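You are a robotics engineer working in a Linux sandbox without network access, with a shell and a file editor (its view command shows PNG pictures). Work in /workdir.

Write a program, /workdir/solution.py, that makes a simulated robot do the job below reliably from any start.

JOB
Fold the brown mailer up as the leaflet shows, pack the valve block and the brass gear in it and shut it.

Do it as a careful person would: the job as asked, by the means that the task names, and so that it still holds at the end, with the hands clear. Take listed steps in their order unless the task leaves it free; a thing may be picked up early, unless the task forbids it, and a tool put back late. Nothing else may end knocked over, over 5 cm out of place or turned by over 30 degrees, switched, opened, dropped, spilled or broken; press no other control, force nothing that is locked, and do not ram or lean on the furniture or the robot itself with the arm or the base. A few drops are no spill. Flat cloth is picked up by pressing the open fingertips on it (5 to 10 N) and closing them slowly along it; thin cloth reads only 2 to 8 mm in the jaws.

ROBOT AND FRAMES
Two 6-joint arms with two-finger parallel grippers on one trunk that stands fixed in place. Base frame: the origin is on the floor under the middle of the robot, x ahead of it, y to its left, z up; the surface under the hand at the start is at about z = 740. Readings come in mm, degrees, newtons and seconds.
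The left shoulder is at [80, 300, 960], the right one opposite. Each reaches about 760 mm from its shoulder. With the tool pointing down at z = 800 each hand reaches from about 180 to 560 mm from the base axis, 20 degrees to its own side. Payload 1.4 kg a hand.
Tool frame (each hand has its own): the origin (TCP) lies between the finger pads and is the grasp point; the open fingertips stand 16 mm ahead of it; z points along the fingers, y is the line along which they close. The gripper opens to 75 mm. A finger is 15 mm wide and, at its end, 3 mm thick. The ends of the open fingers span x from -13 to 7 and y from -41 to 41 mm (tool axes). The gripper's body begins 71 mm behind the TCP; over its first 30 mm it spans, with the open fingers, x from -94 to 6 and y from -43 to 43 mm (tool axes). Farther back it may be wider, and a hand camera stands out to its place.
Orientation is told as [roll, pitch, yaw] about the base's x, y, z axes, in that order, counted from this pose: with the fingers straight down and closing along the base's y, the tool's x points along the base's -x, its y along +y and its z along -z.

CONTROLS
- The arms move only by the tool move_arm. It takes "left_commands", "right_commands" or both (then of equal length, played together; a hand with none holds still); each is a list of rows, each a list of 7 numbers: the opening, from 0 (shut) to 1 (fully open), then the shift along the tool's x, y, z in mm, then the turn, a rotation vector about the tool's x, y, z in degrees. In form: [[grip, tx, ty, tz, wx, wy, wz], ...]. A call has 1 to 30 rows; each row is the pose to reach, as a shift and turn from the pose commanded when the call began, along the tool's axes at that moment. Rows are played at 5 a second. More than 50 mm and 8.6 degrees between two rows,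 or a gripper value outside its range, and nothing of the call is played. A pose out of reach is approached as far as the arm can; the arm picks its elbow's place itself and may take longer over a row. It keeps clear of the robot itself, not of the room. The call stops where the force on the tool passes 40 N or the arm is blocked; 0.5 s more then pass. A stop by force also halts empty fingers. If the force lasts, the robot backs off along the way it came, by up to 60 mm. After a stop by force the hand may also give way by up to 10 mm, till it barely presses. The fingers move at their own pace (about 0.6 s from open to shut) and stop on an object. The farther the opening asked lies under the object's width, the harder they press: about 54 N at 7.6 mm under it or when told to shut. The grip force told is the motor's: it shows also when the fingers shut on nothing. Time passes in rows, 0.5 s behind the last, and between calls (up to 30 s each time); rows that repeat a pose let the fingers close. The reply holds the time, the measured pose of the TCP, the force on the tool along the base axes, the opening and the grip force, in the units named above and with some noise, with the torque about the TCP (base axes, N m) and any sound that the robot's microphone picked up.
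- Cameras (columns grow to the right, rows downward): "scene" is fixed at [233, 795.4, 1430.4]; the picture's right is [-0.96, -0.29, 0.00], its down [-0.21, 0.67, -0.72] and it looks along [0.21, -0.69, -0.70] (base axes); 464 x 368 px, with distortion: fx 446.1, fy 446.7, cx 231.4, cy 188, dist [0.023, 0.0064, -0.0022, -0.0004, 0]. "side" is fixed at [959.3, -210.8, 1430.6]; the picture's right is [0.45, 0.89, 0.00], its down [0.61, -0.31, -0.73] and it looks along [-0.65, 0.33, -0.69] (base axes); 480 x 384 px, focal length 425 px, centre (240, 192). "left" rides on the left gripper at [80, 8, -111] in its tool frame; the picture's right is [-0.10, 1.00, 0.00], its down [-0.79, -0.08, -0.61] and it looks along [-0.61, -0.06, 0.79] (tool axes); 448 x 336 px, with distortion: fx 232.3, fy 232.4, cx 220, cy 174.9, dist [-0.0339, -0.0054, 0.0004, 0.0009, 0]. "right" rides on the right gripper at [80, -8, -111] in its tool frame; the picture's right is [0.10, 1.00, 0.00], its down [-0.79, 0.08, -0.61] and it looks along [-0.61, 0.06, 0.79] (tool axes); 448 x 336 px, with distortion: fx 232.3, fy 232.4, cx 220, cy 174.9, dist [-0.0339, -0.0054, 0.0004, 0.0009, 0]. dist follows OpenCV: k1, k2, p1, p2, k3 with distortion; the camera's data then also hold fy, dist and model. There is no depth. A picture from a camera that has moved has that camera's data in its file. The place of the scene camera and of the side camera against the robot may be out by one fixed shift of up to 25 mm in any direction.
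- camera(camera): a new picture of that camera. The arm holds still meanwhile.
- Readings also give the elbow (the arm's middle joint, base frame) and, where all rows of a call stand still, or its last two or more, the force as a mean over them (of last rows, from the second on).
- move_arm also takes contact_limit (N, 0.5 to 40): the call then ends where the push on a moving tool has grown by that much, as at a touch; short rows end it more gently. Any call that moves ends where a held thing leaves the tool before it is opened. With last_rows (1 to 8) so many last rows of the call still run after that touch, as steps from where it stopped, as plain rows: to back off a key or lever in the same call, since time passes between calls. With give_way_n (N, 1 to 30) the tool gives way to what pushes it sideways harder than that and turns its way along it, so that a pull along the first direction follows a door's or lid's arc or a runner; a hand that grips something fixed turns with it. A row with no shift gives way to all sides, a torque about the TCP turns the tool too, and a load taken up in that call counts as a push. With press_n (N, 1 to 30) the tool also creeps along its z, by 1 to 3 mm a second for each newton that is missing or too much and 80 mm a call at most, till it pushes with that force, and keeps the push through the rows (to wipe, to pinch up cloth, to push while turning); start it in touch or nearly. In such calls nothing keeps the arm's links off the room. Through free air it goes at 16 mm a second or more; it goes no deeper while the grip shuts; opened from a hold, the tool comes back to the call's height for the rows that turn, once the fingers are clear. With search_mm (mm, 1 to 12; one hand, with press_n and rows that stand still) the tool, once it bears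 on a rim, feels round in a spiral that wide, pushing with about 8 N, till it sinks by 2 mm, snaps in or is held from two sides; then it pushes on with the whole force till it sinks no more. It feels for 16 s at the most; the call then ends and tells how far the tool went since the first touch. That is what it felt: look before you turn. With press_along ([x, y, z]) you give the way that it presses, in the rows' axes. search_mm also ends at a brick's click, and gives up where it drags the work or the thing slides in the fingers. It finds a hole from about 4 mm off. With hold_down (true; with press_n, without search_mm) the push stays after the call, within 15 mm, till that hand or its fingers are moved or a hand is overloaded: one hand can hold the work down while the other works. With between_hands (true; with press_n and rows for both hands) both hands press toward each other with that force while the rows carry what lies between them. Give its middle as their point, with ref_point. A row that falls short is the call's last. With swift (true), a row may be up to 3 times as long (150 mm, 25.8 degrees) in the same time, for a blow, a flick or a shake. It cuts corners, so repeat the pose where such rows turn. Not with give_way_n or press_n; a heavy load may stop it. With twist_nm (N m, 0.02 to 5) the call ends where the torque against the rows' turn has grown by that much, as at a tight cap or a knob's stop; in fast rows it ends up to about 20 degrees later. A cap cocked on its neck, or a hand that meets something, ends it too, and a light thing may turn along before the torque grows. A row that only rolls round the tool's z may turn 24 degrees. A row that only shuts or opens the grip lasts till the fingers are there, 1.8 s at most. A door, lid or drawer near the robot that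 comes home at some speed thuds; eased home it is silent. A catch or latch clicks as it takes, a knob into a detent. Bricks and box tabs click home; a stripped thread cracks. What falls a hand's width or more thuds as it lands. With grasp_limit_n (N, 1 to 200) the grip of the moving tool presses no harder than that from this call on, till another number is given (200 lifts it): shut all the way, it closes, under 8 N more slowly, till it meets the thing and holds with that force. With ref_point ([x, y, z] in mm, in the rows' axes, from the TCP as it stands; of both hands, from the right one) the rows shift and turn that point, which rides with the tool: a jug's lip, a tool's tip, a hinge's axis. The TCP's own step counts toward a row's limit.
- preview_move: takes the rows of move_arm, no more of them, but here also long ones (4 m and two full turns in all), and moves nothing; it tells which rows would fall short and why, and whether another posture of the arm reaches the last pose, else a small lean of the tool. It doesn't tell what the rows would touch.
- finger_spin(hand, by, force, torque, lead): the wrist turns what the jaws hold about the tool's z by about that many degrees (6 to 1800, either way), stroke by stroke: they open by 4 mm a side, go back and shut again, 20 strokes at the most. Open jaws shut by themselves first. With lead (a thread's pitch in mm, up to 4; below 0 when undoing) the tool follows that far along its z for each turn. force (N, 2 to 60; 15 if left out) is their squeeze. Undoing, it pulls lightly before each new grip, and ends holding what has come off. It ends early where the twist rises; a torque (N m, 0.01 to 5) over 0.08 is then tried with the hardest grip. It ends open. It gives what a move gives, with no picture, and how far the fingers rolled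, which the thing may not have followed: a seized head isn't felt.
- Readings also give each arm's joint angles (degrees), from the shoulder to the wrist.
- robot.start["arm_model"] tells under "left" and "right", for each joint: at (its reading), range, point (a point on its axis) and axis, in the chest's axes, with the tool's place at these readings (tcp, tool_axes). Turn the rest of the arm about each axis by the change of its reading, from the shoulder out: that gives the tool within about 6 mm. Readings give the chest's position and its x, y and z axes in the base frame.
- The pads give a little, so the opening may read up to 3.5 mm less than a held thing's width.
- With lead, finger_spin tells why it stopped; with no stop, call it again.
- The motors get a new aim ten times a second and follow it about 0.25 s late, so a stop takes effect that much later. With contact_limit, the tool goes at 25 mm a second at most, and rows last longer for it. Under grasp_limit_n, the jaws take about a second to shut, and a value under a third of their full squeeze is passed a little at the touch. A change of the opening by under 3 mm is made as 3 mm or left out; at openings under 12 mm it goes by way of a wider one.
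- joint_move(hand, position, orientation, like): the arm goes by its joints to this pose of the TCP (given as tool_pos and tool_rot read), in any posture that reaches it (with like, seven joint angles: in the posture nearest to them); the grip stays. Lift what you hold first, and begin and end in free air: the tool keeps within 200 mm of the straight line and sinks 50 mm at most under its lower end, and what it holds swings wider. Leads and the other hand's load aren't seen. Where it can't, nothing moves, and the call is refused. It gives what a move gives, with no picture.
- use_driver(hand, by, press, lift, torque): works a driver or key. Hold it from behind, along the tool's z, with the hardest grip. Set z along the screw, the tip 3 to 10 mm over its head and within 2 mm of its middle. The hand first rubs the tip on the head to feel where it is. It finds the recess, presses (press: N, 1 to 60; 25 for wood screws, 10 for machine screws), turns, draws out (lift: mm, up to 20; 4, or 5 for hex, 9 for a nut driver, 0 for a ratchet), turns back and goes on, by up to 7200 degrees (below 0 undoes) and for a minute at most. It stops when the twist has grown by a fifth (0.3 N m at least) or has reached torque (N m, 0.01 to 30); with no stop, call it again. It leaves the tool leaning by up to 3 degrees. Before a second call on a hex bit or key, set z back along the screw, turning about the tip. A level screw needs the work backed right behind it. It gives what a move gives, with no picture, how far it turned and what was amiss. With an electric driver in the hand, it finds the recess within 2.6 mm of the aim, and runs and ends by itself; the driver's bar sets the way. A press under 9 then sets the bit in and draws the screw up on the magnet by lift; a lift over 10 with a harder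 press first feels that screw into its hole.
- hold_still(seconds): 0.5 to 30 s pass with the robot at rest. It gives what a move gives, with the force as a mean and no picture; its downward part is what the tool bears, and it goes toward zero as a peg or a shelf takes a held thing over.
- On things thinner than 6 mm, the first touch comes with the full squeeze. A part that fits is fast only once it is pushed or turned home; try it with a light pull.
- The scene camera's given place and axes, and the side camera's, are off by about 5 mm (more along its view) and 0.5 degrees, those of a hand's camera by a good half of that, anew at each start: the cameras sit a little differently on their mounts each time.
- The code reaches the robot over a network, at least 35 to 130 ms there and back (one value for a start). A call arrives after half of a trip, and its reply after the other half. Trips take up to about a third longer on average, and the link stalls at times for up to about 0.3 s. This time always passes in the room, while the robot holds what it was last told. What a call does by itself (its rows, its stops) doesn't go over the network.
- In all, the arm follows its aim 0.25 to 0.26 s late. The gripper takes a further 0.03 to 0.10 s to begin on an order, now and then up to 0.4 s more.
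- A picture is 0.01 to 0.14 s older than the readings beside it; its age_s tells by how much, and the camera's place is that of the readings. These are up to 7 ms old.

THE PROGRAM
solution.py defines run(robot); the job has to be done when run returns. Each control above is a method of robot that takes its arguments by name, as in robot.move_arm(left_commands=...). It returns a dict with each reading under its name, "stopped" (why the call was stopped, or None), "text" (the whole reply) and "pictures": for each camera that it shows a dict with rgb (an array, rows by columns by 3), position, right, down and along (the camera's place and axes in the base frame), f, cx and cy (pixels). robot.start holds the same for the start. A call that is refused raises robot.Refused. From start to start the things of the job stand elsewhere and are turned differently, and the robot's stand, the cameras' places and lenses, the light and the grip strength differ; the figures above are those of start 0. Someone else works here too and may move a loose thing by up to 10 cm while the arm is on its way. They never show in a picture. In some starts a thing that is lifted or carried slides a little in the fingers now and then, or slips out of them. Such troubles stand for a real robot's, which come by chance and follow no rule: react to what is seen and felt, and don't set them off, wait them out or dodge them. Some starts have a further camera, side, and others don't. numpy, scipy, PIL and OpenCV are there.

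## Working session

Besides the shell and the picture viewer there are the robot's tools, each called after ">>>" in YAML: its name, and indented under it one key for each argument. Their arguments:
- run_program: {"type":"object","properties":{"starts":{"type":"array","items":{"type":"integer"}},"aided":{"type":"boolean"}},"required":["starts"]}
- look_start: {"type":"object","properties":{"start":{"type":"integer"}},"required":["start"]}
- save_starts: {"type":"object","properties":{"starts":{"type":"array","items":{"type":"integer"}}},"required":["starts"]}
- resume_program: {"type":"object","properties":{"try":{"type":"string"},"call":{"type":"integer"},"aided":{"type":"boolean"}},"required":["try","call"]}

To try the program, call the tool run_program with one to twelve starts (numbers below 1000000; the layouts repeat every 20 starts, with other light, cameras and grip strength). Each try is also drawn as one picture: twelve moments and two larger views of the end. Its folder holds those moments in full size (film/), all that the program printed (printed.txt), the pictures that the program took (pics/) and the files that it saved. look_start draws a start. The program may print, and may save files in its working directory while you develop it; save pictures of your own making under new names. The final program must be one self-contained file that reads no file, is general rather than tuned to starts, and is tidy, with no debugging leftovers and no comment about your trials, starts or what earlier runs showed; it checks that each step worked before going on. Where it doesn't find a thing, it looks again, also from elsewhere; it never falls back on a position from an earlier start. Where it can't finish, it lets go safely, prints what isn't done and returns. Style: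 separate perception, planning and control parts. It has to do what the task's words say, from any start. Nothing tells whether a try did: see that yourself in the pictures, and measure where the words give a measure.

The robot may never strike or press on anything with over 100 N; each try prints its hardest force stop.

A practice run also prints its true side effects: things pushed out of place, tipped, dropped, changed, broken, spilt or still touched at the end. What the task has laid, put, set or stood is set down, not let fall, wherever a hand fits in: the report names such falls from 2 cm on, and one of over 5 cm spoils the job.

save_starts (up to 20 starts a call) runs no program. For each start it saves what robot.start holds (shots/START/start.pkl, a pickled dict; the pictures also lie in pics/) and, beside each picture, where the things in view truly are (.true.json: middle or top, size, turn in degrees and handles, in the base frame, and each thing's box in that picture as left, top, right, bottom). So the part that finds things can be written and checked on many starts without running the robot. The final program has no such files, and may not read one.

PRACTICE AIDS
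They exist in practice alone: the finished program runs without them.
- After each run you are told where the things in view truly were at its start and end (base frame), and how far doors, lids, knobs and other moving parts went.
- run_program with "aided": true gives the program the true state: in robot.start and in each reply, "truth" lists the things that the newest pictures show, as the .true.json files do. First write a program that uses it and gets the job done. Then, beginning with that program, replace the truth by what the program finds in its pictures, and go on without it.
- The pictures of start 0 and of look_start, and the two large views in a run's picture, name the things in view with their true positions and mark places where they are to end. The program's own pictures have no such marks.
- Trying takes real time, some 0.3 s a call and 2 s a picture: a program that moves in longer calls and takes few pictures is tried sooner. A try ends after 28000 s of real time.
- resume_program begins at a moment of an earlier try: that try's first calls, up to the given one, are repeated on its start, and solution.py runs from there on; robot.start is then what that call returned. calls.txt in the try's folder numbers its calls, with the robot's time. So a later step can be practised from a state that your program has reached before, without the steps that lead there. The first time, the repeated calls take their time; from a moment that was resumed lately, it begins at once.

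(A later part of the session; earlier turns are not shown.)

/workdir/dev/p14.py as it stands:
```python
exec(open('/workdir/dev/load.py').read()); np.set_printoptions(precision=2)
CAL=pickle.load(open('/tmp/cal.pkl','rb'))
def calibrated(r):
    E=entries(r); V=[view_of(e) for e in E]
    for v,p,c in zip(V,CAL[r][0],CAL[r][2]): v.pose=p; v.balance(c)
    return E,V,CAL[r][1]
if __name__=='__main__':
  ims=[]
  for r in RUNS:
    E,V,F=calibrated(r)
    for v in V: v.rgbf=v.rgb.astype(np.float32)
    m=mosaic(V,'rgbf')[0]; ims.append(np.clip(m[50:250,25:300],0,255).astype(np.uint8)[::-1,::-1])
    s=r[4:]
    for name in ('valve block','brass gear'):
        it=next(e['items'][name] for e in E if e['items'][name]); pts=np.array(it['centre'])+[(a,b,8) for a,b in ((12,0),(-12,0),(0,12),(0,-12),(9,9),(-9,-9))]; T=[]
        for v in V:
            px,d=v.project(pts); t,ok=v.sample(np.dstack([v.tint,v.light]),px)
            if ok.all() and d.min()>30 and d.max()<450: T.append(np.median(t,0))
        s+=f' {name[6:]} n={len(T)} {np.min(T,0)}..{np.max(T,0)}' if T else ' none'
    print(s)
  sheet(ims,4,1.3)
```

```bash
cd /workdir && cat src/c_perception.py
```

```text
# ======================================================================
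# Perception
# ======================================================================


CARD_COLOUR = np.array([0.12, 0.25])  # logarithms of red over green and of green over blue


class View:
    """A picture, where its camera stood, and which of its pixels the robot hides."""

    def __init__(self, picture, hand, joints):
        self.hand, self.joints = hand, joints
        self.rgb = picture["rgb"]
        axes = np.c_[picture["right"], picture["down"], picture["along"]]
        self.reported = self.pose = pose(picture["position"], nearest_rotation(axes))
        self.focal = np.array([picture["f"], picture.get("fy", picture["f"])])
        self.centre = np.array([picture["cx"], picture["cy"]])
        self.dist = np.array(picture.get("dist", np.zeros(5)), float)
        logs = np.log(self.rgb.astype(np.float32) + 6)
        self.light, self.colour = logs.mean(2), -np.diff(logs, axis=2)
        self.hidden = np.zeros(self.light.shape, np.uint8)
        self.balance(CARD_COLOUR)

    def balance(self, card):
        """Takes out the camera's colour cast, given how it shows the card."""
        self.tint = self.colour - np.float32(card)
        self.cardness = np.clip(1 - np.linalg.norm(self.tint, axis=2) / 0.15, -1, 1)

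    def project(self, points, at=None):
        """Pixels and depths of points of the base frame."""
        local = apply(inverse(self.pose if at is None else at), points)
        depth = local[..., 2]
        x, y = np.moveaxis(local[..., :2] / np.maximum(depth, 1.0)[..., None], -1, 0)
        k1, k2, p1, p2, k3 = self.dist
        r = np.minimum(x * x + y * y, 2.5)
        gain = 1 + r * (k1 + r * (k2 + r * k3))
        bent = np.stack([x * gain + 2 * p1 * x * y + p2 * (r + 2 * x * x),
                         y * gain + 2 * p2 * x * y + p1 * (r + 2 * y * y)], -1)
        return bent * self.focal + self.centre, depth

    def on_level(self, pixels, height):
        """The points at a height that these pixels show; NaN where they look too high."""
        lens = np.array([[self.focal[0], 0, self.centre[0]], [0, self.focal[1], self.centre[1]], [0, 0, 1]])
        flat = cv2.undistortPoints(np.reshape(pixels, (-1, 1, 2)).astype(float), lens, self.dist)[:, 0]
        rays = unit(np.c_[flat, np.ones(len(flat))] @ self.pose[:3, :3].T)
        return self.pose[:3, 3] + rays * (height - self.pose[2, 3]) / np.where(rays[:, 2:] < -0.2, rays[:, 2:], np.nan)

    def hide(self, parts, margin):
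        """Marks the pixels that these convex bodies cover."""
        covered = np.zeros_like(self.hidden)
        for part in parts:
            pixels, depth = self.project(part)
            if (depth > 5).sum() >= 3:
                hull = cv2.convexHull(np.clip(pixels[depth > 5], -3000, 3000).astype(np.int32))
                cv2.fillConvexPoly(covered, hull, 1)
        self.hidden |= cv2.dilate(covered, np.ones((2 * margin + 1,) * 2, np.uint8))

    def sample(self, image, pixels):
        """Values of an image at pixels, and whether these can be seen."""
        maps = np.clip(pixels, -99, 9999).astype(np.float32).reshape(-1, pixels.shape[-2], 2)
        values = cv2.remap(image, maps, None, cv2.INTER_LINEAR, borderMode=cv2.BORDER_REPLICATE)
        seen = cv2.remap(self.hidden, maps, None, cv2.INTER_NEAREST, borderValue=1) == 0
        return values.reshape(pixels.shape[:-1] + image.shape[2:]), seen.reshape(pixels.shape[:-1])


EDGE_STEP = 4.0


def _edge_samples():
    """Points along the panels' borders: panel, point and outward direction in the flat blank."""
    panels, points, outward = [], [], []
    for index, outline in enumerate(OUTLINES.values()):
        following = np.roll(outline, -1, 0)
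        normal = np.sign(np.cross(outline, following).sum(0)[2]) * Z
        for a, b in zip(outline, following):
            count = int(np.linalg.norm(b - a) // EDGE_STEP)
            panels += [index] * count
            points += [a + (b - a) * (k + 0.5) / count for k in range(count)]
            outward += [np.cross(unit(b - a), normal)] * count
    return np.array(panels), np.array(points), np.array(outward)


def _panel_map():
    """The flat blank at a pixel to the mm: each panel's number, counted from one."""
    labels = np.zeros((2 * MAP_MIDDLE,) * 2, np.uint8)
    for index, outline in enumerate(OUTLINES.values()):
        cv2.fillPoly(labels, [np.round(outline[:, 1::-1] + MAP_MIDDLE).astype(np.int32)], index + 1)
    return labels


def panel_at(points):
    """The number of the panel at points of the flat blank, or -1."""
    cells = np.clip(points[..., :2] + MAP_MIDDLE + 0.5, 0, 2 * MAP_MIDDLE - 1).astype(int)
    return PANEL_MAP[cells[..., 0], cells[..., 1]].astype(int) - 1


CUT_EDGE = 0.9  # how far to either side of its middle the card's cut edge shows
MAP_MIDDLE = 300
PANEL_MAP = _panel_map()
EDGE_PANEL, EDGE_POINT, EDGE_OUTWARD = _edge_samples()
ON_RIM_OF_BLANK = np.all([panel_at(EDGE_POINT + reach * EDGE_OUTWARD) < 0 for reach in (2, 5, 8)], 0)


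def first_hits(poses, origin, rays):
    """Which panel each ray meets first (-1: none), and after how many mm."""
    rots, places = poses[:, :3, :3], poses[:, :3, 3]
    origins, rays = (origin - places)[:, None] @ rots, rays @ rots
    lengths = (CARD / 2 - origins[..., 2]) / np.where(np.abs(rays[..., 2]) < 1e-6, 1e-6, rays[..., 2])
    met = panel_at(origins + lengths[..., None] * rays) == np.arange(len(poses))[:, None]
    lengths = np.where(met & (lengths > 0), lengths, np.inf)
    return np.where(met.any(0), lengths.argmin(0), -1), lengths.min(0)


def edge_points(poses):
    """The points along the panels' borders, in the base frame."""
    return np.einsum("nij,nj->ni", poses[EDGE_PANEL, :3, :3], EDGE_POINT) + poses[EDGE_PANEL, :3, 3]


def find_steps(view, image, pixels, normals, reach, either_way=False):
    """How far along each normal the image drops most steeply, and by how much (0 where that is not seen)."""
    steps = np.arange(-reach - 3, reach + 3.01, 0.5)
    line = pixels[:, None] + steps[:, None] * normals[:, None]
    across = normals[:, None, ::-1] * (1, -1)
    profiles, seen = view.sample(image, np.array([line + k * across for k in (-1.5, 0, 1.5)]))
    kernel = np.array([1, 1, 0.7, 0, -0.7, -1, -1]) / 2.7 if either_way else np.array([1, 1, 1, 1, 0.7, 0, -0.7, -1, -1, -1, -1]) / 4.7
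    drop = cv2.filter2D(profiles.mean(0), -1, kernel[None])
    drop = np.abs(drop) if either_way else drop
    drop[cv2.erode(seen[1].astype(np.uint8), np.ones((1, 11), np.uint8)) == 0] = 0
    best = np.clip(np.argmax(drop * np.exp(-0.35 * (steps / reach) ** 2) * (np.abs(steps) <= reach), 1), 1, len(steps) - 2)
    before, peak, after = (drop[np.arange(len(best)), best + k] for k in (-1, 0, 1))
    offsets = steps[best] + 0.5 * np.clip(0.5 * (before - after) / np.minimum(before - 2 * peak + after, -1e-9), -1, 1)
    return offsets, peak * ((before > 0) & (after > 0) & (peak > 0.97 * np.maximum(before, after)) & (np.abs(steps[best]) <= reach))


class Edges:
    """The borders of the mailer's panels that a view should show; free ones stand against the background."""

    def __init__(self, view, poses):
        rots, eye = poses[EDGE_PANEL, :3, :3], view.pose[:3, 3]
        points, faces = edge_points(poses), rots[:, :, 2]
        outward = np.einsum("nij,nj->ni", rots, EDGE_OUTWARD)
        distance, along = np.linalg.norm(points - eye, axis=1), np.cross(faces, outward)
        across = unit(np.cross(points - eye, along))
        across *= np.sign((across * outward).sum(1))[:, None]
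        border = points + CUT_EDGE * across * np.abs((across * faces).sum(1))[:, None]
        (pixels, ahead, aside), depth = view.project(border + np.array([0 * along, along, across]))
        index = np.flatnonzero((depth[0] > 30) & view.sample(view.light, pixels)[1])
        probes = np.array([points - outward, points + 5 * across])[:, index]
        (_, behind), (to_point, to_behind) = (a.reshape(2, -1) for a in first_hits(poses, eye, unit(probes.reshape(-1, 3) - eye)))
        gap = to_behind - distance[index]
        even = (gap < 8) & (np.abs((poses[behind, :3, 2] * faces[index]).sum(1)) > cos(20))
        shown = (to_point > distance[index] - 4) & (gap > -10) & ~even
        self.view, self.index, self.free = view, index[shown], behind[shown] < 0
        self.pixels, tangents = pixels[self.index], (ahead - pixels)[self.index]
        self.length = EDGE_STEP * np.linalg.norm(tangents, axis=1)
        self.normals = unit(tangents)[:, ::-1] * (1, -1)
        self.normals *= np.sign(((aside - pixels)[self.index] * self.normals).sum(1))[:, None]

    def steps(self, reach):
        """How many pixels outward the picture shows each border, and how clearly (0 to 1)."""
        in_colour, colour = find_steps(self.view, self.view.cardness, self.pixels, self.normals, reach)
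        in_light, light = find_steps(self.view, self.view.light, self.pixels, self.normals, reach, either_way=True)
        return np.where(self.free, in_colour, in_light), np.clip(np.where(self.free, colour / 0.7, light / 0.08) - 0.3, 0, 1)


CELL = 4.0
GROUND = np.stack(np.meshgrid(np.arange(-200, 900, CELL), np.arange(-650, 650, CELL), [TABLE], indexing="ij"), -1)[:, :, 0]


def mosaic(views, layer):
    """One layer of the pictures, laid out on the table's plane, and where any picture shows it."""
    total, weights = 0, np.zeros(GROUND.shape[:2] + (1,))
    for view in views:
        pixels, depth = view.project(GROUND)
        values, seen = view.sample(getattr(view, layer), pixels)
        steepness = unit(view.pose[:3, 3] - GROUND)[..., 2]
        weight = (seen * (depth > 30) * (steepness > 0.25) * steepness ** 4)[..., None]
        total, weights = total + weight * values.reshape(*weight.shape[:2], -1), weights + weight
    return (total / (weights + 1e-9)).astype(np.float32), weights[..., 0] > 0


def find_blank(views):
    """The frame of the flat blank, roughly, and how well its shape fits there (1 at best)."""
    ground = mosaic(views, "cardness")[0][..., 0]
    half = int(340 / CELL)
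    around = np.stack(np.meshgrid(*[np.arange(-half, half + 1) * CELL] * 2, [0], indexing="ij"), -1)[:, :, 0]
    best = (-1, None)
    for yaw in range(-180, 180, 3):
        inside = (panel_at(around @ turn(Z, yaw)) >= 0).astype(np.float32)
        ring = cv2.dilate(inside, np.ones((15, 15), np.uint8)) - inside
        _, fit, _, (column, row) = cv2.minMaxLoc(cv2.matchTemplate(ground, inside / inside.sum() - ring / ring.sum(), cv2.TM_CCORR))
        if fit > best[0]:
            best = fit, on_table(*GROUND[row + half, column + half, :2], yaw, TABLE)
    return best[1], best[0] / 2


def card_colour(views, frame):
    """The colour in which these pictures show the middle of the flat blank."""
    spots = apply(frame, [(u, v, CARD) for u in range(-80, 220, 12) for v in range(-60, 61, 12)])
    samples = [view.sample(view.colour, view.project(spots)[0]) for view in views]
    colours = np.vstack([values[seen] for values, seen in samples])
    return np.median(colours, 0) if len(colours) else CARD_COLOUR


class Table:
    """Where the table's top is free, as the pictures around the flat blank show it."""

    def __init__(self, views, frame):
        tint, seen = mosaic(views, "tint")
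        card = (panel_at(apply(inverse(frame), GROUND)) >= 0).astype(np.uint8)
        ring = cv2.dilate(card, np.ones((21, 21), np.uint8)) > cv2.dilate(card, np.ones((7, 7), np.uint8))
        self.tint = np.median(tint[ring & seen], 0)
        self.top = cv2.medianBlur((self.shows_top(tint, 0.06) & seen).astype(np.uint8), 5)
        x, y = GROUND[:, 0, 0], GROUND[0, :, 1]
        middle = np.searchsorted(x, frame[0, 3])
        self.near = float(np.median(x[middle - np.argmin(self.top[middle::-1, np.abs(y) < 400], 0)])) + CELL
        far = x[middle + np.argmin(self.top[middle:, np.abs(y) < 150], 0)] - CELL / 2
        self.far = float(max(np.percentile(far, 25), GROUND[card > 0, 0].max()))
        wide = self.top[(x > self.near + 20) & (x < self.far - 20)].mean(0) > 0.3
        self.sides = float(y[wide].min()), float(y[wide].max())

    def shows_top(self, tint, tolerance):
        """Whether tints are those of the table, of the card or of a blend of both."""
        share = np.clip(tint @ self.tint / (self.tint @ self.tint), -0.1, 1.1)
        return np.linalg.norm(tint - share[..., None] * self.tint, axis=-1) < tolerance

    def bears(self, point, margin):
        return point[0] > self.near + margin and self.sides[0] + margin < point[1] < self.sides[1] - margin


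def _overlap(view, item, frame, hull):
    """Shared over joint area of a blob's hull and the item's silhouette."""
    shape = cv2.convexHull(view.project(apply(frame, item.corners))[0].astype(np.float32))
    shared = cv2.intersectConvexConvex(shape, hull)[0]
    return shared / (cv2.contourArea(shape) + cv2.contourArea(hull) - shared)


def find_item(view, item, table):
    """The item's frame, or None, and how well its shape fits there (1 at best)."""
    coloured = (cv2.GaussianBlur(view.tint, (0, 0), 0.7) @ np.float32(item.hue) > 1) & (view.hidden == 0)
    glaring = (view.rgb[..., :2].min(2) > 240) & (view.cardness < 0.3) & (view.hidden == 0)
    count, labels = cv2.connectedComponents(cv2.morphologyEx((coloured | glaring).astype(np.uint8), cv2.MORPH_CLOSE, np.ones((3, 3))))
    best = None, 0.0
    for label in np.flatnonzero(np.bincount(labels[coloured], minlength=count)[1:] > 25) + 1:
        blob = (labels == label).astype(np.uint8)
        hull = cv2.convexHull(cv2.findNonZero(blob)).astype(np.float32)
        spots = view.on_level(hull, TABLE + ITEM_HEIGHT / 2)
        if not np.isfinite(spots).all() or np.ptp(spots, axis=0).max() > 4 * item.radius or cv2.contourArea(hull) < 20:
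            continue
        around = (cv2.dilate(blob, np.ones((15, 15))) > cv2.dilate(blob, np.ones((7, 7)))) & (view.hidden == 0)
        m = cv2.moments(spots[:, :2].astype(np.float32))
        start = np.array([m["m10"] / m["m00"], m["m01"] / m["m00"], np.degrees(np.arctan2(2 * m["mu11"], m["mu20"] - m["mu02"])) / 2])
        if table.shows_top(view.tint[around], 0.1).sum() <= 0.6 * around.sum() or not table.bears(start, 5):
            continue
        fit = minimize(lambda x: -_overlap(view, item, on_table(*x, TABLE), hull), start, method="Nelder-Mead",
                       options=dict(initial_simplex=start + np.vstack([np.zeros(3), 3 * np.eye(3)]), xatol=0.3, fatol=0.005))
        if -fit.fun > best[1]:
            best = on_table(*fit.x, TABLE), -fit.fun
    return best


class Sighting:
    """The pose of a hand's camera against the flat blank, fitted to the blank's outline."""

    def __init__(self, view, frame):
        self.view = view
        points = apply(frame, EDGE_POINT[ON_RIM_OF_BLANK])
        outward = EDGE_OUTWARD[ON_RIM_OF_BLANK] @ frame[:3, :3].T
        camera = view.pose
        for reach in (40, 30, 20, 12, 8, 5, 4, 4):
            pixels, depth = view.project(points, camera)
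            along = unit(view.project(points + np.cross(Z, outward), camera)[0] - pixels)
            normals = along[:, ::-1] * (1, -1)
            normals *= np.sign(((view.project(points + outward, camera)[0] - pixels) * normals).sum(1))[:, None]
            thickness = np.abs(((view.project(points + Z * CUT_EDGE, camera)[0] - pixels) * normals).sum(1))
            offsets, heights = find_steps(view, view.cardness, pixels, normals, reach)
            found = (heights > 0.6) & (depth > 30)
            targets = pixels + normals * (offsets - thickness)[:, None]

            def misses(x):
                moved = view.project(points[found], camera @ small_motion(x))[0]
                return ((moved - targets[found]) * normals[found]).sum(1)

            for _ in range(4):
                miss = misses(np.zeros(6))
                jac = np.array([(misses(0.01 * e) - miss) / 0.01 for e in np.eye(6)]).T
                weighted = jac.T / (1 + (6 * miss / reach) ** 2)
                information = weighted @ jac + np.diag([1, 1, 1, 10, 10, 10]) * reach ** 2 / 500
                camera = camera @ small_motion(-np.linalg.solve(information, weighted @ miss))
        self.camera = inverse(frame) @ camera
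        self.support = int((np.abs(miss) < 1).sum())
        self.good = self.support > 70 and self.support > 0.7 * len(miss)
        spread = np.linalg.inv(information) + np.diag([0.5, 0.5, 0.5, 0.15, 0.15, 0.15]) ** 2
        self.weight = np.linalg.cholesky(np.linalg.inv(spread)).T


def calibrate(calibrations, frame, sightings):
    """Both arms' calibrations and the blank's frame that agree best with the sightings, and those that agree."""
    size = len(Calibration.USUAL)
    known = {}

    def calibration(x, hand):
        errors = x[size * HANDS.index(hand):][:size]
        key = hand, errors.tobytes()
        if key not in known:
            fitted = Calibration(calibrations[hand].model, errors.copy())
            known[key] = fitted, {s: fitted.camera(s.view.joints, s.view.reported) for s in sightings if s.view.hand == hand}
        return known[key]

    def misses(x):
        cameras, lying = {**calibration(x, "left")[1], **calibration(x, "right")[1]}, on_table(*x[-3:], TABLE)
        return np.array([s.weight @ motion_vector(inverse(lying @ s.camera) @ cameras[s]) for s in sightings])

    usual = np.r_[Calibration.USUAL, Calibration.USUAL, frame[:2, 3], yaw_of(frame)]
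    spread = np.r_[Calibration.SPREAD, Calibration.SPREAD, 100, 100, 100]
    x, trust = usual, np.ones(len(sightings))
    for tolerance in (12, 6, 4, 4):
        x = least_squares(lambda x: np.r_[(misses(x) * trust[:, None]).ravel(), (x - usual) / spread], x, x_scale=spread, max_nfev=3).x
        trust = 1 / np.hypot(1, (np.linalg.norm(misses(x), axis=1) / tolerance) ** 2)
    return ({hand: calibration(x, hand)[0] for hand in HANDS}, on_table(*x[-3:], TABLE),
            [s for s, share in zip(sightings, trust) if share > 0.5])


class Tracker:
    """Fits the mailer's place and crease angles to pictures."""

    def __init__(self, views):
        self.views = views

    def cover(self, poses):
        """Pixels of card less pixels of anything else, within the silhouette."""
        corners = np.vstack([apply(m, outline) for m, outline in zip(poses, OUTLINES.values())])
        ends, total = np.cumsum([len(outline) for outline in OUTLINES.values()]), 0.0
        for view in self.views:
            shape = np.zeros_like(view.hidden)
            for polygon in np.split(np.clip(view.project(corners)[0] * 8, -3e4, 3e4).astype(np.int32), ends[:-1]):
                cv2.fillPoly(shape, [polygon], 1, shift=3)
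            total += view.cardness[shape > view.hidden].sum()
        return float(total)

    def evidence(self, poses):
        """For each panel, the pixels of border that should show, and how many of these do."""
        due, shown = np.zeros((2, len(poses)))
        for view in self.views:
            edges = Edges(view, poses)
            if len(edges.index):
                due += np.bincount(EDGE_PANEL[edges.index], edges.length, len(poses))
                shown += np.bincount(EDGE_PANEL[edges.index], edges.length * edges.steps(1.5)[1], len(poses))
        return due, shown

    def score(self, mailer):
        poses = mailer.stacked()
        due, shown = self.evidence(poses)
        return 0.12 * self.cover(poses) + shown.sum() - 0.45 * due.sum()

    def shifted(self, mailer, steps):
        """Climbs to the place nearby where the silhouette fits best."""
        best = self.cover(mailer.stacked())
        for step in steps:
            for _ in range(10):
                trials = [mailer.moved(step * sign * axis * (1, 1, 0.4)) for axis in np.eye(3) for sign in (1, -1)]
                covers = [self.cover(trial.stacked()) for trial in trials]
                if max(covers) <= best:
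                    break
                best, mailer = max(covers), trials[int(np.argmax(covers))]
        return mailer

    def scanned(self, mailer, crease):
        """The mailer with that angle of one crease which fits best."""
        angles = np.r_[mailer.angles[crease], np.arange(-64 if "ear" in crease else -8, 136, 4)]
        return max((mailer.folded({crease: angle}) for angle in angles),
                   key=lambda trial: self.score(trial) - 0.1 * abs(trial.angles[crease] - mailer.angles[crease]))

    def refined(self, mailer, spread):
        """Least squares on the panels' borders; spread tells how far each crease may give."""
        stiffness, moved = 1 / np.r_[20, 20, 10, [spread[name] for name in CREASES]] ** 2, 0
        for reach in (6, 4, 3, 2.5, 2.5):
            poses = mailer.stacked()
            points = edge_points(poses)
            nudged = np.array([edge_points(mailer.moved(0.1 * change).stacked()) for change in np.eye(len(stiffness))])
            information, pull = np.diag(stiffness), -stiffness * moved
            for view in self.views:
                edges = Edges(view, poses)
                if len(edges.index):
                    offsets, clarity = edges.steps(reach)
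                    jac = ((view.project(nudged[:, edges.index])[0] - view.project(points[edges.index])[0]) * edges.normals).sum(2) / 0.1
                    weights = clarity ** 2 * np.where(edges.free, 1, 0.5) * edges.length / (1 + (3 * offsets / reach) ** 2) / 10
                    information, pull = information + (jac * weights) @ jac.T, pull + (jac * weights) @ offsets
            change = np.linalg.solve(information, pull)
            mailer, moved = mailer.moved(change), moved + change
        return mailer

    def fit(self, guesses, loose, spread):
        """The best fit from several guesses; the loose creases may stand at any angle."""
        fits = []
        for mailer in guesses:
            mailer = self.shifted(mailer, (12, 4))
            for _ in range(2):
                for crease in loose:
                    mailer = self.scanned(mailer, crease)
                mailer = self.refined(mailer, {**spread, **dict.fromkeys(loose, 20)})
            fits.append(mailer)
        return max(fits, key=self.score)

    def agreement(self, mailer):
        """The share of the mailer's borders that shows where it should."""
        due, shown = self.evidence(mailer.stacked())
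        return shown.sum() / (due.sum() + 100)
```

```bash
cd /workdir && cat src/a_geometry.py src/b_models.py; cat dev/dbg.py; cat dev/dry.py; cat dev/load.py
```

```text
"""Fold a roll-end mailer, pack a valve block and a brass gear in it and shut it."""
import re
from typing import NamedTuple

import cv2
import numpy as np
from scipy.optimize import least_squares, minimize
from scipy.spatial.transform import Rotation

# ======================================================================
# Geometry: poses are 4 x 4 matrices; lengths are in mm, angles in degrees
# ======================================================================

HANDS = ("left", "right")
SIDE = {"left": 1, "right": -1}
OTHER = {"left": "right", "right": "left"}
X, Y, Z = np.eye(3)
POINTING_DOWN = np.diag([-1.0, 1.0, -1.0])


def cos(a):
    return np.cos(np.radians(a))


def sin(a):
    return np.sin(np.radians(a))


def unit(v):
    v = np.asarray(v, float)
    return v / np.maximum(np.linalg.norm(v, axis=-1, keepdims=True), 1e-9)


def turn(axis, angle):
    """Rotation matrix about a unit axis."""
    x, y, z = axis
    k = np.array([[0, -z, y], [z, 0, -x], [-y, x, 0]])
    return np.eye(3) + sin(angle) * k + (1 - cos(angle)) * k @ k


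def from_rotvec(v):
    angle = np.linalg.norm(v)
    return turn(np.asarray(v) / angle, angle) if angle > 1e-9 else np.eye(3)


def to_rotvec(rot):
    return Rotation.from_matrix(rot).as_rotvec(degrees=True)


def from_rpy(roll, pitch, yaw):
    return turn(Z, yaw) @ turn(Y, pitch) @ turn(X, roll) @ POINTING_DOWN


def to_rpy(rot):
    return Rotation.from_matrix(rot @ POINTING_DOWN).as_euler("xyz", degrees=True)


def pose(position=(0, 0, 0), rot=None):
    m = np.eye(4)
    m[:3, 3] = position
    if rot is not None:
        m[:3, :3] = rot
    return m


def pose_about(point, rot):
    """The motion that turns by rot about a point."""
    return pose(point - rot @ point, rot)


def small_motion(x):
    """A pose from a shift and a rotation vector."""
    return pose(x[:3], from_rotvec(x[3:]))


def motion_vector(m):
    return np.r_[m[:3, 3], to_rotvec(m[:3, :3])]


def on_table(x, y, yaw, height):
    return pose((x, y, height), turn(Z, yaw))


def between(a, b, share):
    """The pose that lies a share of the way from a to b."""
    spin = to_rotvec(a[:3, :3].T @ b[:3, :3])
    return pose(a[:3, 3] + share * (b[:3, 3] - a[:3, 3]), a[:3, :3] @ from_rotvec(share * spin))


def inverse(m):
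    return pose(-m[:3, :3].T @ m[:3, 3], m[:3, :3].T)


def apply(m, points):
    return np.asarray(points, float) @ m[:3, :3].T + m[:3, 3]


def nearest_rotation(m):
    u, _, vt = np.linalg.svd(m)
    return u @ vt


def yaw_of(m):
    return np.degrees(np.arctan2(m[1, 0], m[0, 0]))


def wrap(angle, period=360.0):
    return (angle + period / 2) % period - period / 2


# ======================================================================
# Models of the mailer and of the robot
# ======================================================================
# The mailer's frame lies in the middle of its floor panel, on the table:
# u (x) points to the lid, v (y) to the left, z up.

TABLE = 740.0
CARD = 3.0
HALF_DEPTH, HALF_WIDTH = 56.5, 98.2
WALL = 62.7
EAR_HINGE, EAR = 95.0, 52.0
LID, HALF_LID, TUCK = 109.8, 86.7, 58.0
WALL_TOP, INNER_WALL = 6.7, 60.0
SIDE_REACH = HALF_WIDTH + WALL + 0.5 + WALL_TOP + INNER_WALL


def _mirrored(half):
    return half + [(u, -v) for u, v in reversed(half)]


def _blank():
    """name -> (parent, point on the crease, crease axis, outline in the flat blank)"""
    d, top = HALF_DEPTH, HALF_DEPTH + WALL
    front = [(-110.2, 0.1), (-113, 7), (-119.9, 10), (-119.9, 95), (-d, 95)]
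    tuck = [(229, 82.6), (268.5, 82.6), (276.5, 78.7), (282.5, 72.5), (286.2, 62)]
    panels = {
        "floor": (None, None, None, _mirrored([(-d, HALF_WIDTH), (d, HALF_WIDTH)])),
        "front": ("floor", (-d, 0), Y, _mirrored(front)),
        "back": ("floor", (d, 0), -Y, _mirrored([(d, 95), (top, 95)])),
        "lid": ("back", (top, 0), -Y, _mirrored([(top, HALF_LID), (229, HALF_LID)])),
        "tuck": ("lid", (229, 0), -Y, _mirrored(tuck)),
    }
    ear = [(59.5, 95), (59.5, 147.5), (101.3, 147.5), (116.3, 122.8), (117.3, 95)]
    wing = [(121, HALF_LID), (124.2, 100), (135.2, 115.8), (149.2, 128.8), (169.2, 141.2), (204.5, 141.2), (222.6, HALF_LID)]
    outer = [(-58, HALF_WIDTH), (-58, 161.4), (58, 161.4), (58, HALF_WIDTH)]
    rim = [(-54.3, 161.4), (-54.3, 168.1), (54.3, 168.1), (54.3, 161.4)]
    edge = [(51.4, 229.3), (40.5, 229.3), (38, 232.3), (22, 232.3), (19.5, 229.3)]
    inner = [(-53.9, 168.1), (53.9, 168.1)] + edge + [(-u, v) for u, v in reversed(edge)]
    for hand, s in SIDE.items():
        for name, parent, hinge, outline in (
                ("front ear", "front", EAR_HINGE, [(-u, v) for u, v in ear]),
                ("back ear", "back", EAR_HINGE, ear),
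                ("wing", "lid", HALF_LID, wing),
                ("outer", "floor", HALF_WIDTH, outer),
                ("rim", f"{hand} outer", 161.4, rim),
                ("inner", f"{hand} rim", 168.1, inner)):
            panels[f"{hand} {name}"] = (parent, (0, s * hinge), s * X, [(u, s * v) for u, v in outline])
    return panels


PANELS = _blank()
SIDE_PARTS = ("outer", "rim", "inner")
CREASES = [name for name in PANELS if name != "floor"]
OUTLINES = {name: np.array([(u, v, CARD / 2) for u, v in p[3]]) for name, p in PANELS.items()}


class Mailer:
    """Where the mailer lies and how far each crease is folded."""

    def __init__(self, frame, angles=None):
        self.frame = frame
        self.angles = dict.fromkeys(CREASES, 0.0)
        self.angles.update(angles or {})

    def folded(self, angles):
        return Mailer(self.frame, {**self.angles, **angles})

    def moved(self, change):
        """change: u, v and yaw, then, if given, the angle of each crease"""
        angles = {name: self.angles[name] + more for name, more in zip(CREASES, change[3:])}
        return Mailer(self.frame @ on_table(*change[:3], 0), {**self.angles, **angles})

    def panel_poses(self):
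        """name -> motion that takes the flat blank's points of that panel to the base frame"""
        poses = {"floor": self.frame}
        for name in CREASES:
            parent, point, axis, _ = PANELS[name]
            poses[name] = poses[parent] @ pose_about(np.array([*point, CARD / 2]), turn(axis, self.angles[name]))
        return poses

    def stacked(self):
        return np.array(list(self.panel_poses().values()))


def _cuboid(x, y, z):
    return np.array([(a, b, c) for a in x for b in y for c in z], float)


class Item(NamedTuple):
    """A thing to pack. Its frame lies under its middle, with x along its length."""
    name: str
    corners: np.ndarray
    width: float
    round: bool
    hue: tuple  # weights for a pixel's tint; the sum passes 1 where the pixel shows the item
    spot: tuple  # its place in the mailer

    @property
    def radius(self):
        return np.linalg.norm(self.corners[:, :2], axis=1).max()


ITEM_HEIGHT = 16.5
BLOCK = Item("valve block", _cuboid((-40, 40), (-18, 18), (0, ITEM_HEIGHT)), 36, False, (3.6, -3.6), (1, 32))
GEAR = Item("brass gear", np.array([(24 * cos(a), 24 * sin(a), z) for a in range(0, 360, 30) for z in (0, ITEM_HEIGHT)]),
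            47, True, (-3.5, 7), (2, -32))


class ArmModel:
    """Forward and inverse kinematics of one arm."""

    JOINTS = [0, 1, 3, 4, 5, 6]
    STIFFNESS = np.array([200, 190, 200, 14.5, 14.5, 6.5])  # N m / rad, motors and links together
    DRAG = np.array([0.6, 1.6, 1.3, 0.22, 0.22, 0.08])  # N m of friction
    FRICTION = np.array([0.05, 0.22, 0.16, 0.6, 0.65, 0.55])  # degrees by which a moving joint trails

    def __init__(self, model, chest):
        self.at, self.range, points, axes = (np.array(model[k], float)[self.JOINTS]
                                             for k in ("at", "range", "point", "axis"))
        self.points, self.axes = points + chest, unit(axes)
        self.tool = pose(np.add(model["tcp"], chest), nearest_rotation(np.array(model["tool_axes"]).T))
        self.stretch = np.linalg.norm(np.diff(self.points[1:4], axis=0), axis=1).sum()
        self.middle = self.solve(pose((375, self.points[0, 1], 850), POINTING_DOWN))[0]

    def chain(self, joints):
        """The tool's pose and each joint's point and axis."""
        m, points, axes = np.eye(4), [], []
        for point, axis, angle in zip(self.points, self.axes, joints - self.at):
            points.append(apply(m, point))
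            axes.append(m[:3, :3] @ axis)
            m = m @ pose_about(point, turn(axis, angle))
        return m @ self.tool, np.array(points), np.array(axes)

    def deflection(self, joints, point, force):
        """By how much the joints must be told to go further, so that a point pushes with a force."""
        _, points, axes = self.chain(joints)
        return np.degrees(np.cross(axes, (point - points) / 1000) @ force / self.STIFFNESS)

    def links(self, joints):
        """Convex pieces that hold the arm's links and its camera."""
        tool, points, _ = self.chain(joints)
        ball = 42 * np.vstack([np.eye(3), -np.eye(3), _cuboid(*[(-0.65, 0.65)] * 3)])
        return [apply(tool, CAMERA_STICK)] + [np.vstack([a + ball, b + ball]) for a, b in zip(points[1:], points[2:])]

    def solve(self, goal, joints=None):
        """Joint angles for a tool pose, and by how much they miss it."""
        joints = self.at.copy() if joints is None else np.array(joints, float)
        for _ in range(40):
            tool, points, axes = self.chain(joints)
            error = np.r_[goal[:3, 3] - tool[:3, 3], 200 * np.radians(to_rotvec(goal[:3, :3] @ tool[:3, :3].T))]
            if np.linalg.norm(error) < 0.05:
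                break
            jac = np.vstack([np.cross(axes, tool[:3, 3] - points).T, 200 * axes.T])
            step = np.degrees(np.linalg.solve(jac.T @ jac + 25 * np.eye(6), jac.T @ error))
            joints = np.clip(joints + step * min(1.0, 25 / np.abs(step).max()), *self.range.T)
        return joints, np.linalg.norm(error)


class Calibration:
    """How an arm and its camera truly stand against what the motors read.

    The errors are six joint offsets, the camera's shift and turn on its mount, and the shift and turn of the arm's base.
    """

    USUAL = np.r_[0, 1.1, 0.25, 0.35, 0, 0, np.zeros(6), 0, 0, 0, 0, -1.15, 0]
    SPREAD = np.r_[0.4, 0.3, 0.3, 2.5, 1.8, 2.2, 2.2, 2.2, 2.5, 0.16, 0.16, 0.16, 2.5, 2.5, 2.5, 0.12, 0.2, 0.12]
    SAG = np.array([0, 0, 0, 0.003, 0.006, 0])
    WEIGHT_AT = np.array([-30.0, 0, -110])

    def __init__(self, model, errors=USUAL):
        self.model, self.errors = model, errors
        read, true = (model.chain(model.middle + offsets)[0][:3, 3] for offsets in (0, errors[:6]))
        self.base = pose(read) @ small_motion(errors[12:]) @ pose(-true)

    def offsets(self, joints):
        """True joint angles less those read."""
        tool, points, axes = self.model.chain(joints)
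        return self.errors[:6] + self.SAG * (np.cross(apply(tool, self.WEIGHT_AT) - points, -Z) * axes).sum(1)

    def correction(self, joints):
        """The motion from the tool's pose as read to its true pose."""
        return self.base @ self.model.chain(joints + self.offsets(joints))[0] @ inverse(self.model.chain(joints)[0])

    def camera(self, joints, reported):
        return self.correction(joints) @ reported @ small_motion(self.errors[6:12])


# Sections through a finger: z in the tool's frame, x of its sloping back, thickness.
FINGER = [(16, -5, 3), (-10, -26, 6), (-37, -50, 17), (-58, -90, 28), (-71, -90, 29)]
TIP = np.array([0.5, 0.0, 16.0])
PALM = np.array([6.0, 0.0, -58.7])
OPENING = 75.0
CAMERA_STICK = _cuboid((-20, 100), (-22, 22), (-138, -105))


def hand_parts(width):
    """Convex pieces of a hand in its tool frame."""
    parts = []
    for s in (1, -1):
        sections = [_cuboid((back, 6), (s * width / 2, s * (width / 2 + thick)), (z,)) for z, back, thick in FINGER]
        parts += [np.vstack(pair) for pair in zip(sections, sections[1:])]
    return parts + [_cuboid((-90, 6), (-30, 30), (-71, -61)), _cuboid((-94, 6), (-45, 45), (-101, -71)),
                    _cuboid((-73, -13), (-30, 30), (-200, -101))]




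# ---------------------------------------------------------------- development helpers
import pickle, base64, time, traceback
np.set_printoptions(precision=1, suppress=True, linewidth=200)
AB = {'front wall': 'front', 'back wall': 'back', 'lid': 'lid', 'tuck flap': 'tuck'}
for _h in HANDS:
    AB.update({f'{_h} front ear': f'{_h} front ear', f'{_h} back ear': f'{_h} back ear', f'{_h} outer wall': f'{_h} outer',
               f'{_h} wall top': f'{_h} rim', f'{_h} inner wall': f'{_h} inner', f'{_h} lid wing': f'{_h} wing'})
def short(n): return ''.join(x[0] for x in n.split()) if ' ' in n else n[0].upper()
class Spy:
    verbose = False; seen = None
    def diff(s):
        f = s.fine(); now = dict(x=f[0, 3], y=f[1, 3], yaw=yaw_of(f), tilt=s.T['brown mailer']['tilt'], **{short(k): v for k, v in s.angles().items()})
        if s.seen is None: s.seen = now
        ch = {k: v for k, v in now.items() if abs(v - s.seen.get(k, 0)) > (1.5 if k in ('x', 'y', 'yaw') else 2.5)}
        if ch:
            st = [f'{f.name}:{f.lineno}' for f in traceback.extract_stack() if f.name not in ('move', 'travel', '<module>', 'call', 'diff', '_send', 'follow', 'run', 'grip')]
            print(f'  ~{s.n} {st[-1]}', ' '.join(f'{k}={v:.0f}' for k, v in ch.items())); s.seen = {**s.seen, **ch}
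    def __init__(s, robot, n=0):
        s.r = robot; s.start = robot.start; s.Refused = robot.Refused; s.n = n; s.T = {}; s.fresh = set(); s.last = dict(robot.start); s.take(robot.start)
    def take(s, r):
        s.last.update(r)
        for t in r.get('truth', []): s.T[t['name'].replace('brown mailer ', '')] = t
        if 'truth' in r: s.fresh = {AB.get(t['name'].replace('brown mailer ', '')) for t in r['truth']}
    def __getattr__(s, name):
        def call(**kw):
            if name != 'preview_move' or True: s.n += 1
            r = getattr(s.r, name)(**kw); s.take(r)
            extra = {k: v for k, v in r.items() if not k.startswith(('left_', 'right_', 'chest', 'truth', 'pict', 'text', 'time', 'stopped', 'taken', 'left joints', 'right joints'))}
            if extra or r.get('stopped'): print(f'#{s.n} EXTRA', str(extra)[:200], r.get('stopped'))
            if Spy.verbose and 'brown mailer' in s.T: s.diff()
            return r
        return call
    def frame(s):
        m = s.T['brown mailer']; return on_table(*m['centre'][:2], m['yaw'] + 90, TABLE)
    def fine(s):
        A, B = [(0, 0)], [s.T['brown mailer']['centre'][:2]]
        for k, p in (('front wall', (-56.5, 0)), ('back wall', (56.5, 0)), ('left outer wall', (0, 98.2)), ('right outer wall', (0, -98.2))):
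            if k in s.T and np.linalg.norm(apply(s.frame(), (*p, 0))[:2] - s.T[k]['pivot'][:2]) < 4: A.append(p); B.append(s.T[k]['pivot'][:2])
        if len(A) < 3: return s.frame()
        a, b = np.array(A) @ (1, 1j), np.array(B) @ (1, 1j); r = ((b - b.mean()) * (a - a.mean()).conj()).sum(); r /= abs(r); c = b.mean() - r * a.mean()
        return on_table(c.real, c.imag, np.degrees(np.angle(r)), TABLE)
    def boxed(s): return s.angles().get('right inner', 0) > 80 and s.angles().get('right outer', 0) > 85
    def angles(s): return {v: s.T[k]['now'] for k, v in AB.items() if k in s.T}
    def state(s):
        m = s.T.get('brown mailer')
        if not m: return ''
        f = s.fine()
        return f"{f[0,3]:.1f} {f[1,3]:.1f} y{yaw_of(f):.1f} t{m['tilt']} " + ' '.join(f"{short(k)}={v:.0f}{'' if k in s.fresh else '?'}" for k, v in s.angles().items() if abs(v) >= 1.5 and not (s.boxed() and k not in ('lid', 'tuck') and 87 < v < 92.5))
def show(body, frame, h, tag=''):
    H = body[h]; tip = H.aim.point; I = inverse(frame); r = lambda v: ' '.join(f'{x:.1f}' for x in v)
    print(f"#{body.robot.n} {tag} {h[0]} tip={r(apply(I @ H.pose, tip))} err={r(apply(I @ H.pose, tip) - apply(I @ H.aim.pose, tip))} P={r(H.push(tip) @ frame[:3, :3])} |F|={np.linalg.norm(H.force):.0f} w={H.width:.0f}/{H.squeeze:.0f} | {body.robot.state()}")
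def save(name, body, **more):
    import sys, types
    m = types.ModuleType('sol'); m.__dict__.update(globals()); sys.modules['sol'] = m
    for v in list(globals().values()):
        if isinstance(v, type) and v.__module__ == __name__: v.__module__ = 'sol'
    spy = body.robot; body.robot = None
    pickle.dump(dict(body=body, n=spy.n, T=spy.T, **more), open(f'{name}.pkl', 'wb')); body.robot = spy
    print('SAVED', name, spy.n)
def restore(robot):
    import io
    class U(pickle.Unpickler):
        def find_class(s, m, n): return globals()[n] if m == 'sol' else super().find_class(m, n)
    d = U(io.BytesIO(base64.b64decode(STATE))).load(); spy = Spy(robot, d['n']); spy.T = {**d['T'], **spy.T}; d['body'].robot = spy
    for H in d['body'].hands.values(): H.read(robot.start)
    return d
def truly(job, look=True):
    spy = job.body.robot
    if look: job.body.look('scene'); job.body.wait()
    job.mailer = Mailer(job.G @ spy.fine(), spy.angles()); print(f'#{spy.n}', spy.state())
def sh(job, h, tag=''): show(job.body, job.mailer.frame, h, tag)
def keep(name, job): save(name, job.body, F=job.mailer.frame, G=job.G, holds=job.holds)
def resume(robot):
    d = restore(robot); job = Job(d['body'], Mailer(d['F'], d['body'].robot.angles())); job.G = d.get('G'); job.holds = d.get('holds', {})
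    return job
LOG = []
_look = Body.look
def _logged_look(body, camera):
    view = _look(body, camera); spy = body.robot; png = lambda a: cv2.imencode('.png', a)[1]
    if isinstance(spy, Spy) and camera in HANDS and 'brown mailer' in spy.T:
        LOG.append(dict(n=spy.n, hand=camera, joints=view.joints, pose=view.pose, hidden=png(view.hidden), picture={**spy.last['pictures'][camera], 'rgb': png(view.rgb)},
                        frame=spy.fine(), angles=spy.angles(), fresh=set(spy.fresh), items={k: spy.T.get(k) for k in ('valve block', 'brass gear')}, errors={h: body[h].calibration.errors for h in HANDS}))
    return view
Body.look = _logged_look
def run(robot):
    try: main(robot)
    except Exception: print(traceback.format_exc()[-700:])
    finally: pickle.dump(LOG, open('views.pkl', 'wb'))
exec(open('/workdir/dev/chk.py').read())
class FakeRobot:
    Refused=RuntimeError; start=_st
class FakeBody(Body):
    job=None; quiet=False
    def __init__(s):
        Body.__init__(s,FakeRobot()); s.k=0
        for h in HANDS: s[h].aim=placed(h,STATION,[REST])[0]
    def follow(s,paths,step=10.,spin=5.,**o):
        import traceback
        rows=s._rows(paths,min(step,12),spin); worst={}; s.k+=1
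        for i,row in enumerate(rows):
            for h,w in row.items():
                if len(rows)>1 and np.allclose(w.pose,s[h].aim.pose): continue
                H=s[h]; H.aim=w; q,e=H.model.solve(w.pose,H.aimed_joints); H.aimed_joints=H.joints=q; H.reading=w.pose; H.width=w.opening
                P=np.vstack([apply(w.pose,p) for p in parts(w.opening)]); far=apply(inverse(w.pose),P)[:,2]<-20
                m={'reach':(-e,-1),'joint':(np.minimum(q-H.model.range[:,0],H.model.range[:,1]-q).min(),8),'table':(P[far,2].min()-740,12),'shelf':(P[P[:,2]<870][:,0].min(initial=999)-175,8)}
                if step>20:
                    m.update({k+v[-2:]:(float(v[:-2]),10) for k,v in clear(w.pose,w.opening,s.job.mailer,10).items()})
                o=s[OTHER[h]].aim
                if i%2==0 and np.linalg.norm(o.pose[:3,3]-w.pose[:3,3])<260: m['hands']=(apart(w,o)[0],20)
                for k,(v,lim) in m.items():
                    k=h[0]+':'+k.split('@')[0]
                    if v<lim and v<worst.get(k,(999,))[0]: worst[k]=(round(v),f'{i+1}/{len(rows)}')
        st=[f'{f.name}:{f.lineno}' for f in traceback.extract_stack()[:-1] if f.name not in ('move','travel','<module>')]
        if worst: print(s.k,'>'.join(st[-2:]),'T' if step>20 else 'w',worst)
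    def wait(s,*a): pass
def dry(x0=365,y=0,yaw=0,**angles):
    b=FakeBody(); j=Job(b,Mailer(on_table(x0,y,yaw,TABLE))); b.job=j; j.note(**angles); j.trace=lambda *a:None
    for h in HANDS: b[h].aimed_joints=b[h].model.solve(b[h].aim.pose)[0]
    return j
exec(open('/workdir/dev/chk.py').read())
def entries(run): return pickle.load(open(f'/workdir/runs/{run}/views.pkl','rb'))
def view_of(e):
    v=View({**e['picture'],'rgb':cv2.imdecode(e['picture']['rgb'],1)},e['hand'],e['joints']); v.pose=e['pose']; v.hidden=cv2.imdecode(e['hidden'],0); return v
def sheet(ims,cols,scale=1,name='dev/t.png'):
    ims=[cv2.resize(np.ascontiguousarray(i),None,fx=scale,fy=scale,interpolation=cv2.INTER_AREA if scale<1 else cv2.INTER_LINEAR) for i in ims]
    ims=[i if i.ndim==3 else np.dstack([i]*3) for i in ims]; ims+=[ims[0]*0]*(-len(ims)%cols)
    cv2.imwrite('/workdir/'+name,np.vstack([np.hstack(ims[i:i+cols]) for i in range(0,len(ims),cols)])[...,::-1])
RUNS=[f'078_start{k}' for k in (0,3,7,9,11,12,13,16,18,19)]
```

```bash
cd /workdir && cat dev/chk.py; cat dev/seq.py; cat runs/078_start0/calls.txt | head -5; ls runs/078_start0; cat dev/p18.py
```

```text
import sys,glob,pickle
sys.path.insert(0,'/workdir/dev')
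for f in sorted(glob.glob('/workdir/src/[a-z]_*.py')): exec(open(f).read())
from scipy.spatial import ConvexHull
np.set_printoptions(precision=1,suppress=True,linewidth=220)
_st=pickle.load(open('/workdir/shots/17/start.pkl','rb'))
ARMS={h:ArmModel(_st['arm_model'][h],np.array([0,0,960.])) for h in HANDS}
GRID={}
for n,o in OUTLINES.items():
    g=np.stack(np.meshgrid(np.arange(-120,290,2.5),np.arange(-232,233,2.5),[1.5]),-1).reshape(-1,3)
    GRID[n]=np.vstack([g[panel_at(g)==list(OUTLINES).index(n)],o,EDGE_POINT[EDGE_PANEL==list(OUTLINES).index(n)]])
def parts(w):
    return hand_parts(w)+[_cuboid((70,98),(-20,20),(-134,-106)),_cuboid((-20,80),(-12,12),(-128,-112))]
_H={}
def hulls(w):
    w=round(w)
    if w not in _H: _H[w]=[ConvexHull(p).equations for p in parts(w)]
    return _H[w]
def short(n): return ''.join(x[0] for x in n.split()) if ' ' in n else n
def clear(T,w,M,lim=6):
    out={}
    for n,P in M.panel_poses().items():
        q=apply(inverse(T)@P,GRID[n]); q=q[np.linalg.norm(q-[0,0,-70],axis=1)<175]
        if len(q):
            D=np.array([(q@e[:,:3].T+e[:,3]).max(1).min() for e in hulls(w)])-1.5
            if D.min()<lim: out[short(n)]=f"{D.min():.0f}@{'abcdABCDpyWKS'[D.argmin()]}"
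    return out
def report(hand,way,M,tag='',q=None):
    T,w=way[:2]; a=ARMS[hand]; q,e=a.solve(T,q); P=np.vstack([apply(T,p) for p in parts(w)])
    far=apply(inverse(T),P)[:,2]<-20
    m=np.minimum(q-a.range[:,0],a.range[:,1]-q)
    pts=a.chain(q)[1]; low=P[P[:,2]<870]
    print(f"{tag:>8} miss={e:.0f} q={q.round().astype(int)} marg={m.min():.0f}(j{m.argmin()}) low={P[far,2].min()-740:.0f} xmin={low[:,0].min(initial=999):.0f} xmax={P[:,0].max():.0f}",' '.join(f'{k}:{v}' for k,v in clear(T,w,M).items()))
    return q
def apart(a,b):
    """least gap between two hands (ways in the base frame)"""
    from scipy.spatial import Delaunay
    best=(999,)
    for x,y in ((a,b),(b,a)):
        for i,p in enumerate(parts(x.opening)):
            t=np.linspace(0,1,7)[:,None,None,None]; pts=(p[:,None]*t+p[None]*(1-t)).reshape(-1,3)
            q=apply(inverse(y.pose)@x.pose,pts)
            for j,e in enumerate(hulls(y.opening)):
                best=min(best,((q@e[:,:3].T+e[:,3]).max(1).min().round(),'abcdABCDpyWKS'[i],'abcdABCDpyWKS'[j]))
    return best
PARK = Way(pose((260, 430, 950), from_rpy(0, 0, 0)), OPENING)
def survey_poses(hand, frame):
    out = []
    for lean, swing, spin, dist, at in ((5, 0, 0, 260, (40, 30)), (45, 0, 0, 260, (60, 40)), (50, 10, -70, 240, (30, 40)), (25, -30, 80, 250, (30, 50)), (35, 60, -10, 250, (30, 40)), (5, 0, -110, 250, (40, 30))):
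        out.append(Way(looking_at(np.array([*at, 0.]), dist, attitude(lean, swing, spin)), OPENING))
    return placed(hand, pose(frame[:3, 3]), out)
def begin(robot):
    body = Body(Spy(robot)); spy = body.robot
    body.follow({h: placed(h, np.eye(4), [PARK]) for h in HANDS}, step=40)
    body.look('scene'); F = spy.frame(); S = []
    for h in HANDS:
        for p in survey_poses(h, F):
            if p.pose[2, 3] < 800: p.pose[2, 3] = 800
            try: body.jump(h, p)
            except Trouble as t: print(str(t)[:90]); continue
            s = Sighting(body.look(h), F, 0)
            if s.good: S.append(s)
        body.jump(h, placed(h, np.eye(4), [PARK])[0])
    cal, (F2,) = calibrate({h: body[h].calibration for h in HANDS}, [F], S)
    for h in HANDS: body[h].calibration = cal[h]
    body.look('scene'); body.wait()
    job = Job(body, Mailer(F2)); job.G = F2 @ inverse(spy.fine()); print('sightings', len(S), 'G', motion_vector(inverse(spy.fine()) @ F2))
    return job
def back1(job, see):
    grip = lambda u: {h: fingertip_at((u, 135, 3.5), attitude(15, 15)) for h in HANDS}
    job.rest(*HANDS); job.drag(on_table(np.clip(job.mailer.frame[0, 3], 295, 350), 0, 0, TABLE), grip(10)); job.rest(*HANDS); see()
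    job.hold('right', holding(15, 15, 35, 22))
    job.lift_edge('left', BACK_EAR, 58); see(left_back_ear=27)
    job.lift_by_ear_root('left'); see(back=24)
    job.push_lid('left', job.mailer.angles['back'], 85); job.let_go('right'); job.rest(*HANDS); see(back=42)
    job.drag(on_table(362, 0, 0, TABLE), grip(-15)); job.rest(*HANDS); see()
def front(job, see):
    job.rest('left'); job.travel('right', withdrawn(HOLDING_IN_LINE, 90).shifted((-30, 0, 20))); job.hold('right', HOLDING_IN_LINE, 16); see()
    job.lift_edge('left', FRONT, 80); see(front=38)
    job.push_front_wall('left', job.mailer.angles['front']); see(front=90, left_front_ear=-48, right_front_ear=-48)
    job.rest('left'); job.let_go('right')
def back2(job, see):
    job.rest(*HANDS); job.hold('right', HOLDING_OUTSIDE, 16)
    job.push_lid('left', job.mailer.angles['back'], 118); job.let_go('right'); job.rest(*HANDS); see(back=60)
def ears(job, see):
    for hand in HANDS:
        job.rest(hand); job.travel(OTHER[hand], withdrawn(HOLDING_ASIDE, 120).shifted(30 * Y)); job.hold(OTHER[hand], HOLDING_ASIDE, 14)
        for wall in ('back', 'front'):
            job.fold_ear(hand, wall); see(**{f'{hand}_{wall}_ear': 90}); job.rest(hand)
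        if hand == 'right': job.nudge_front_wall(hand); job.rest(hand); see(front=90)
        job.let_go(OTHER[hand])
def left_side(job, see):
    job.rest('left'); job.travel('right', withdrawn(HOLDING_ASIDE, 120).shifted(30 * Y)); job.hold('right', HOLDING_ASIDE, 14)
    job.lift_edge('left', SIDE_WALL, 48); job.let_go('right'); see(left_outer=12, left_rim=10)
    job.travel('right', job.here('right').shifted((0, 30, 50))); job.hold_back_wall('right')
    job.raise_side('left'); job.turn_back_wall('right', 90); job.roll_side('left'); job.seat_side('left')
def right_side(job, see):
    job.hold_side('left'); job.release('right'); job.rest('right'); see()
    job.lift_edge('right', SIDE_WALL, 48); see(right_outer=12, right_rim=10)
    job.raise_side('right'); job.roll_side('right'); job.seat_side('right')
def wings(job, see):
    for hand in HANDS:
        job.rest(*HANDS); job.hold_front_wall(OTHER[hand]); see()
        job.fold_wing(hand); job.rest(hand); job.release(OTHER[hand]); see(**{f'{hand}_wing': 90})
    job.rest(*HANDS)
def packing(job, see, items):
    for hand, frame, width in items[::-1]:
        job.pack(hand, frame, width, (2, 32)); job.rest(hand); see()
def closing(job, see):
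    job.bend_tuck('left'); see(tuck=34); job.shut('left'); job.rest('left'); see()
1 2.9 s move_arm
2 3.0 s camera
3 5.6 s move_arm
4 5.7 s camera
5 8.0 s move_arm
calls.txt
film
film.png
pics
printed.txt
solution.py
views.pkl
__name__='x'; exec(open('/workdir/dev/p14.py').read()); np.set_printoptions(precision=1); import time
for r in RUNS[:5]:
    E,V,F=calibrated(r); t=time.time(); T=Tracker([V[0],V[8],V[10],V[18]]); M=T.fit([Mailer(F@on_table(25,-20,8,0))],['left back ear'],dict.fromkeys(CREASES,3))
    print(r,motion_vector(inverse(E[0]['frame'])@M.frame)[[0,1,5]],np.array(list(M.angles.values())),round(T.agreement(M),2),round(time.time()-t,1))
```

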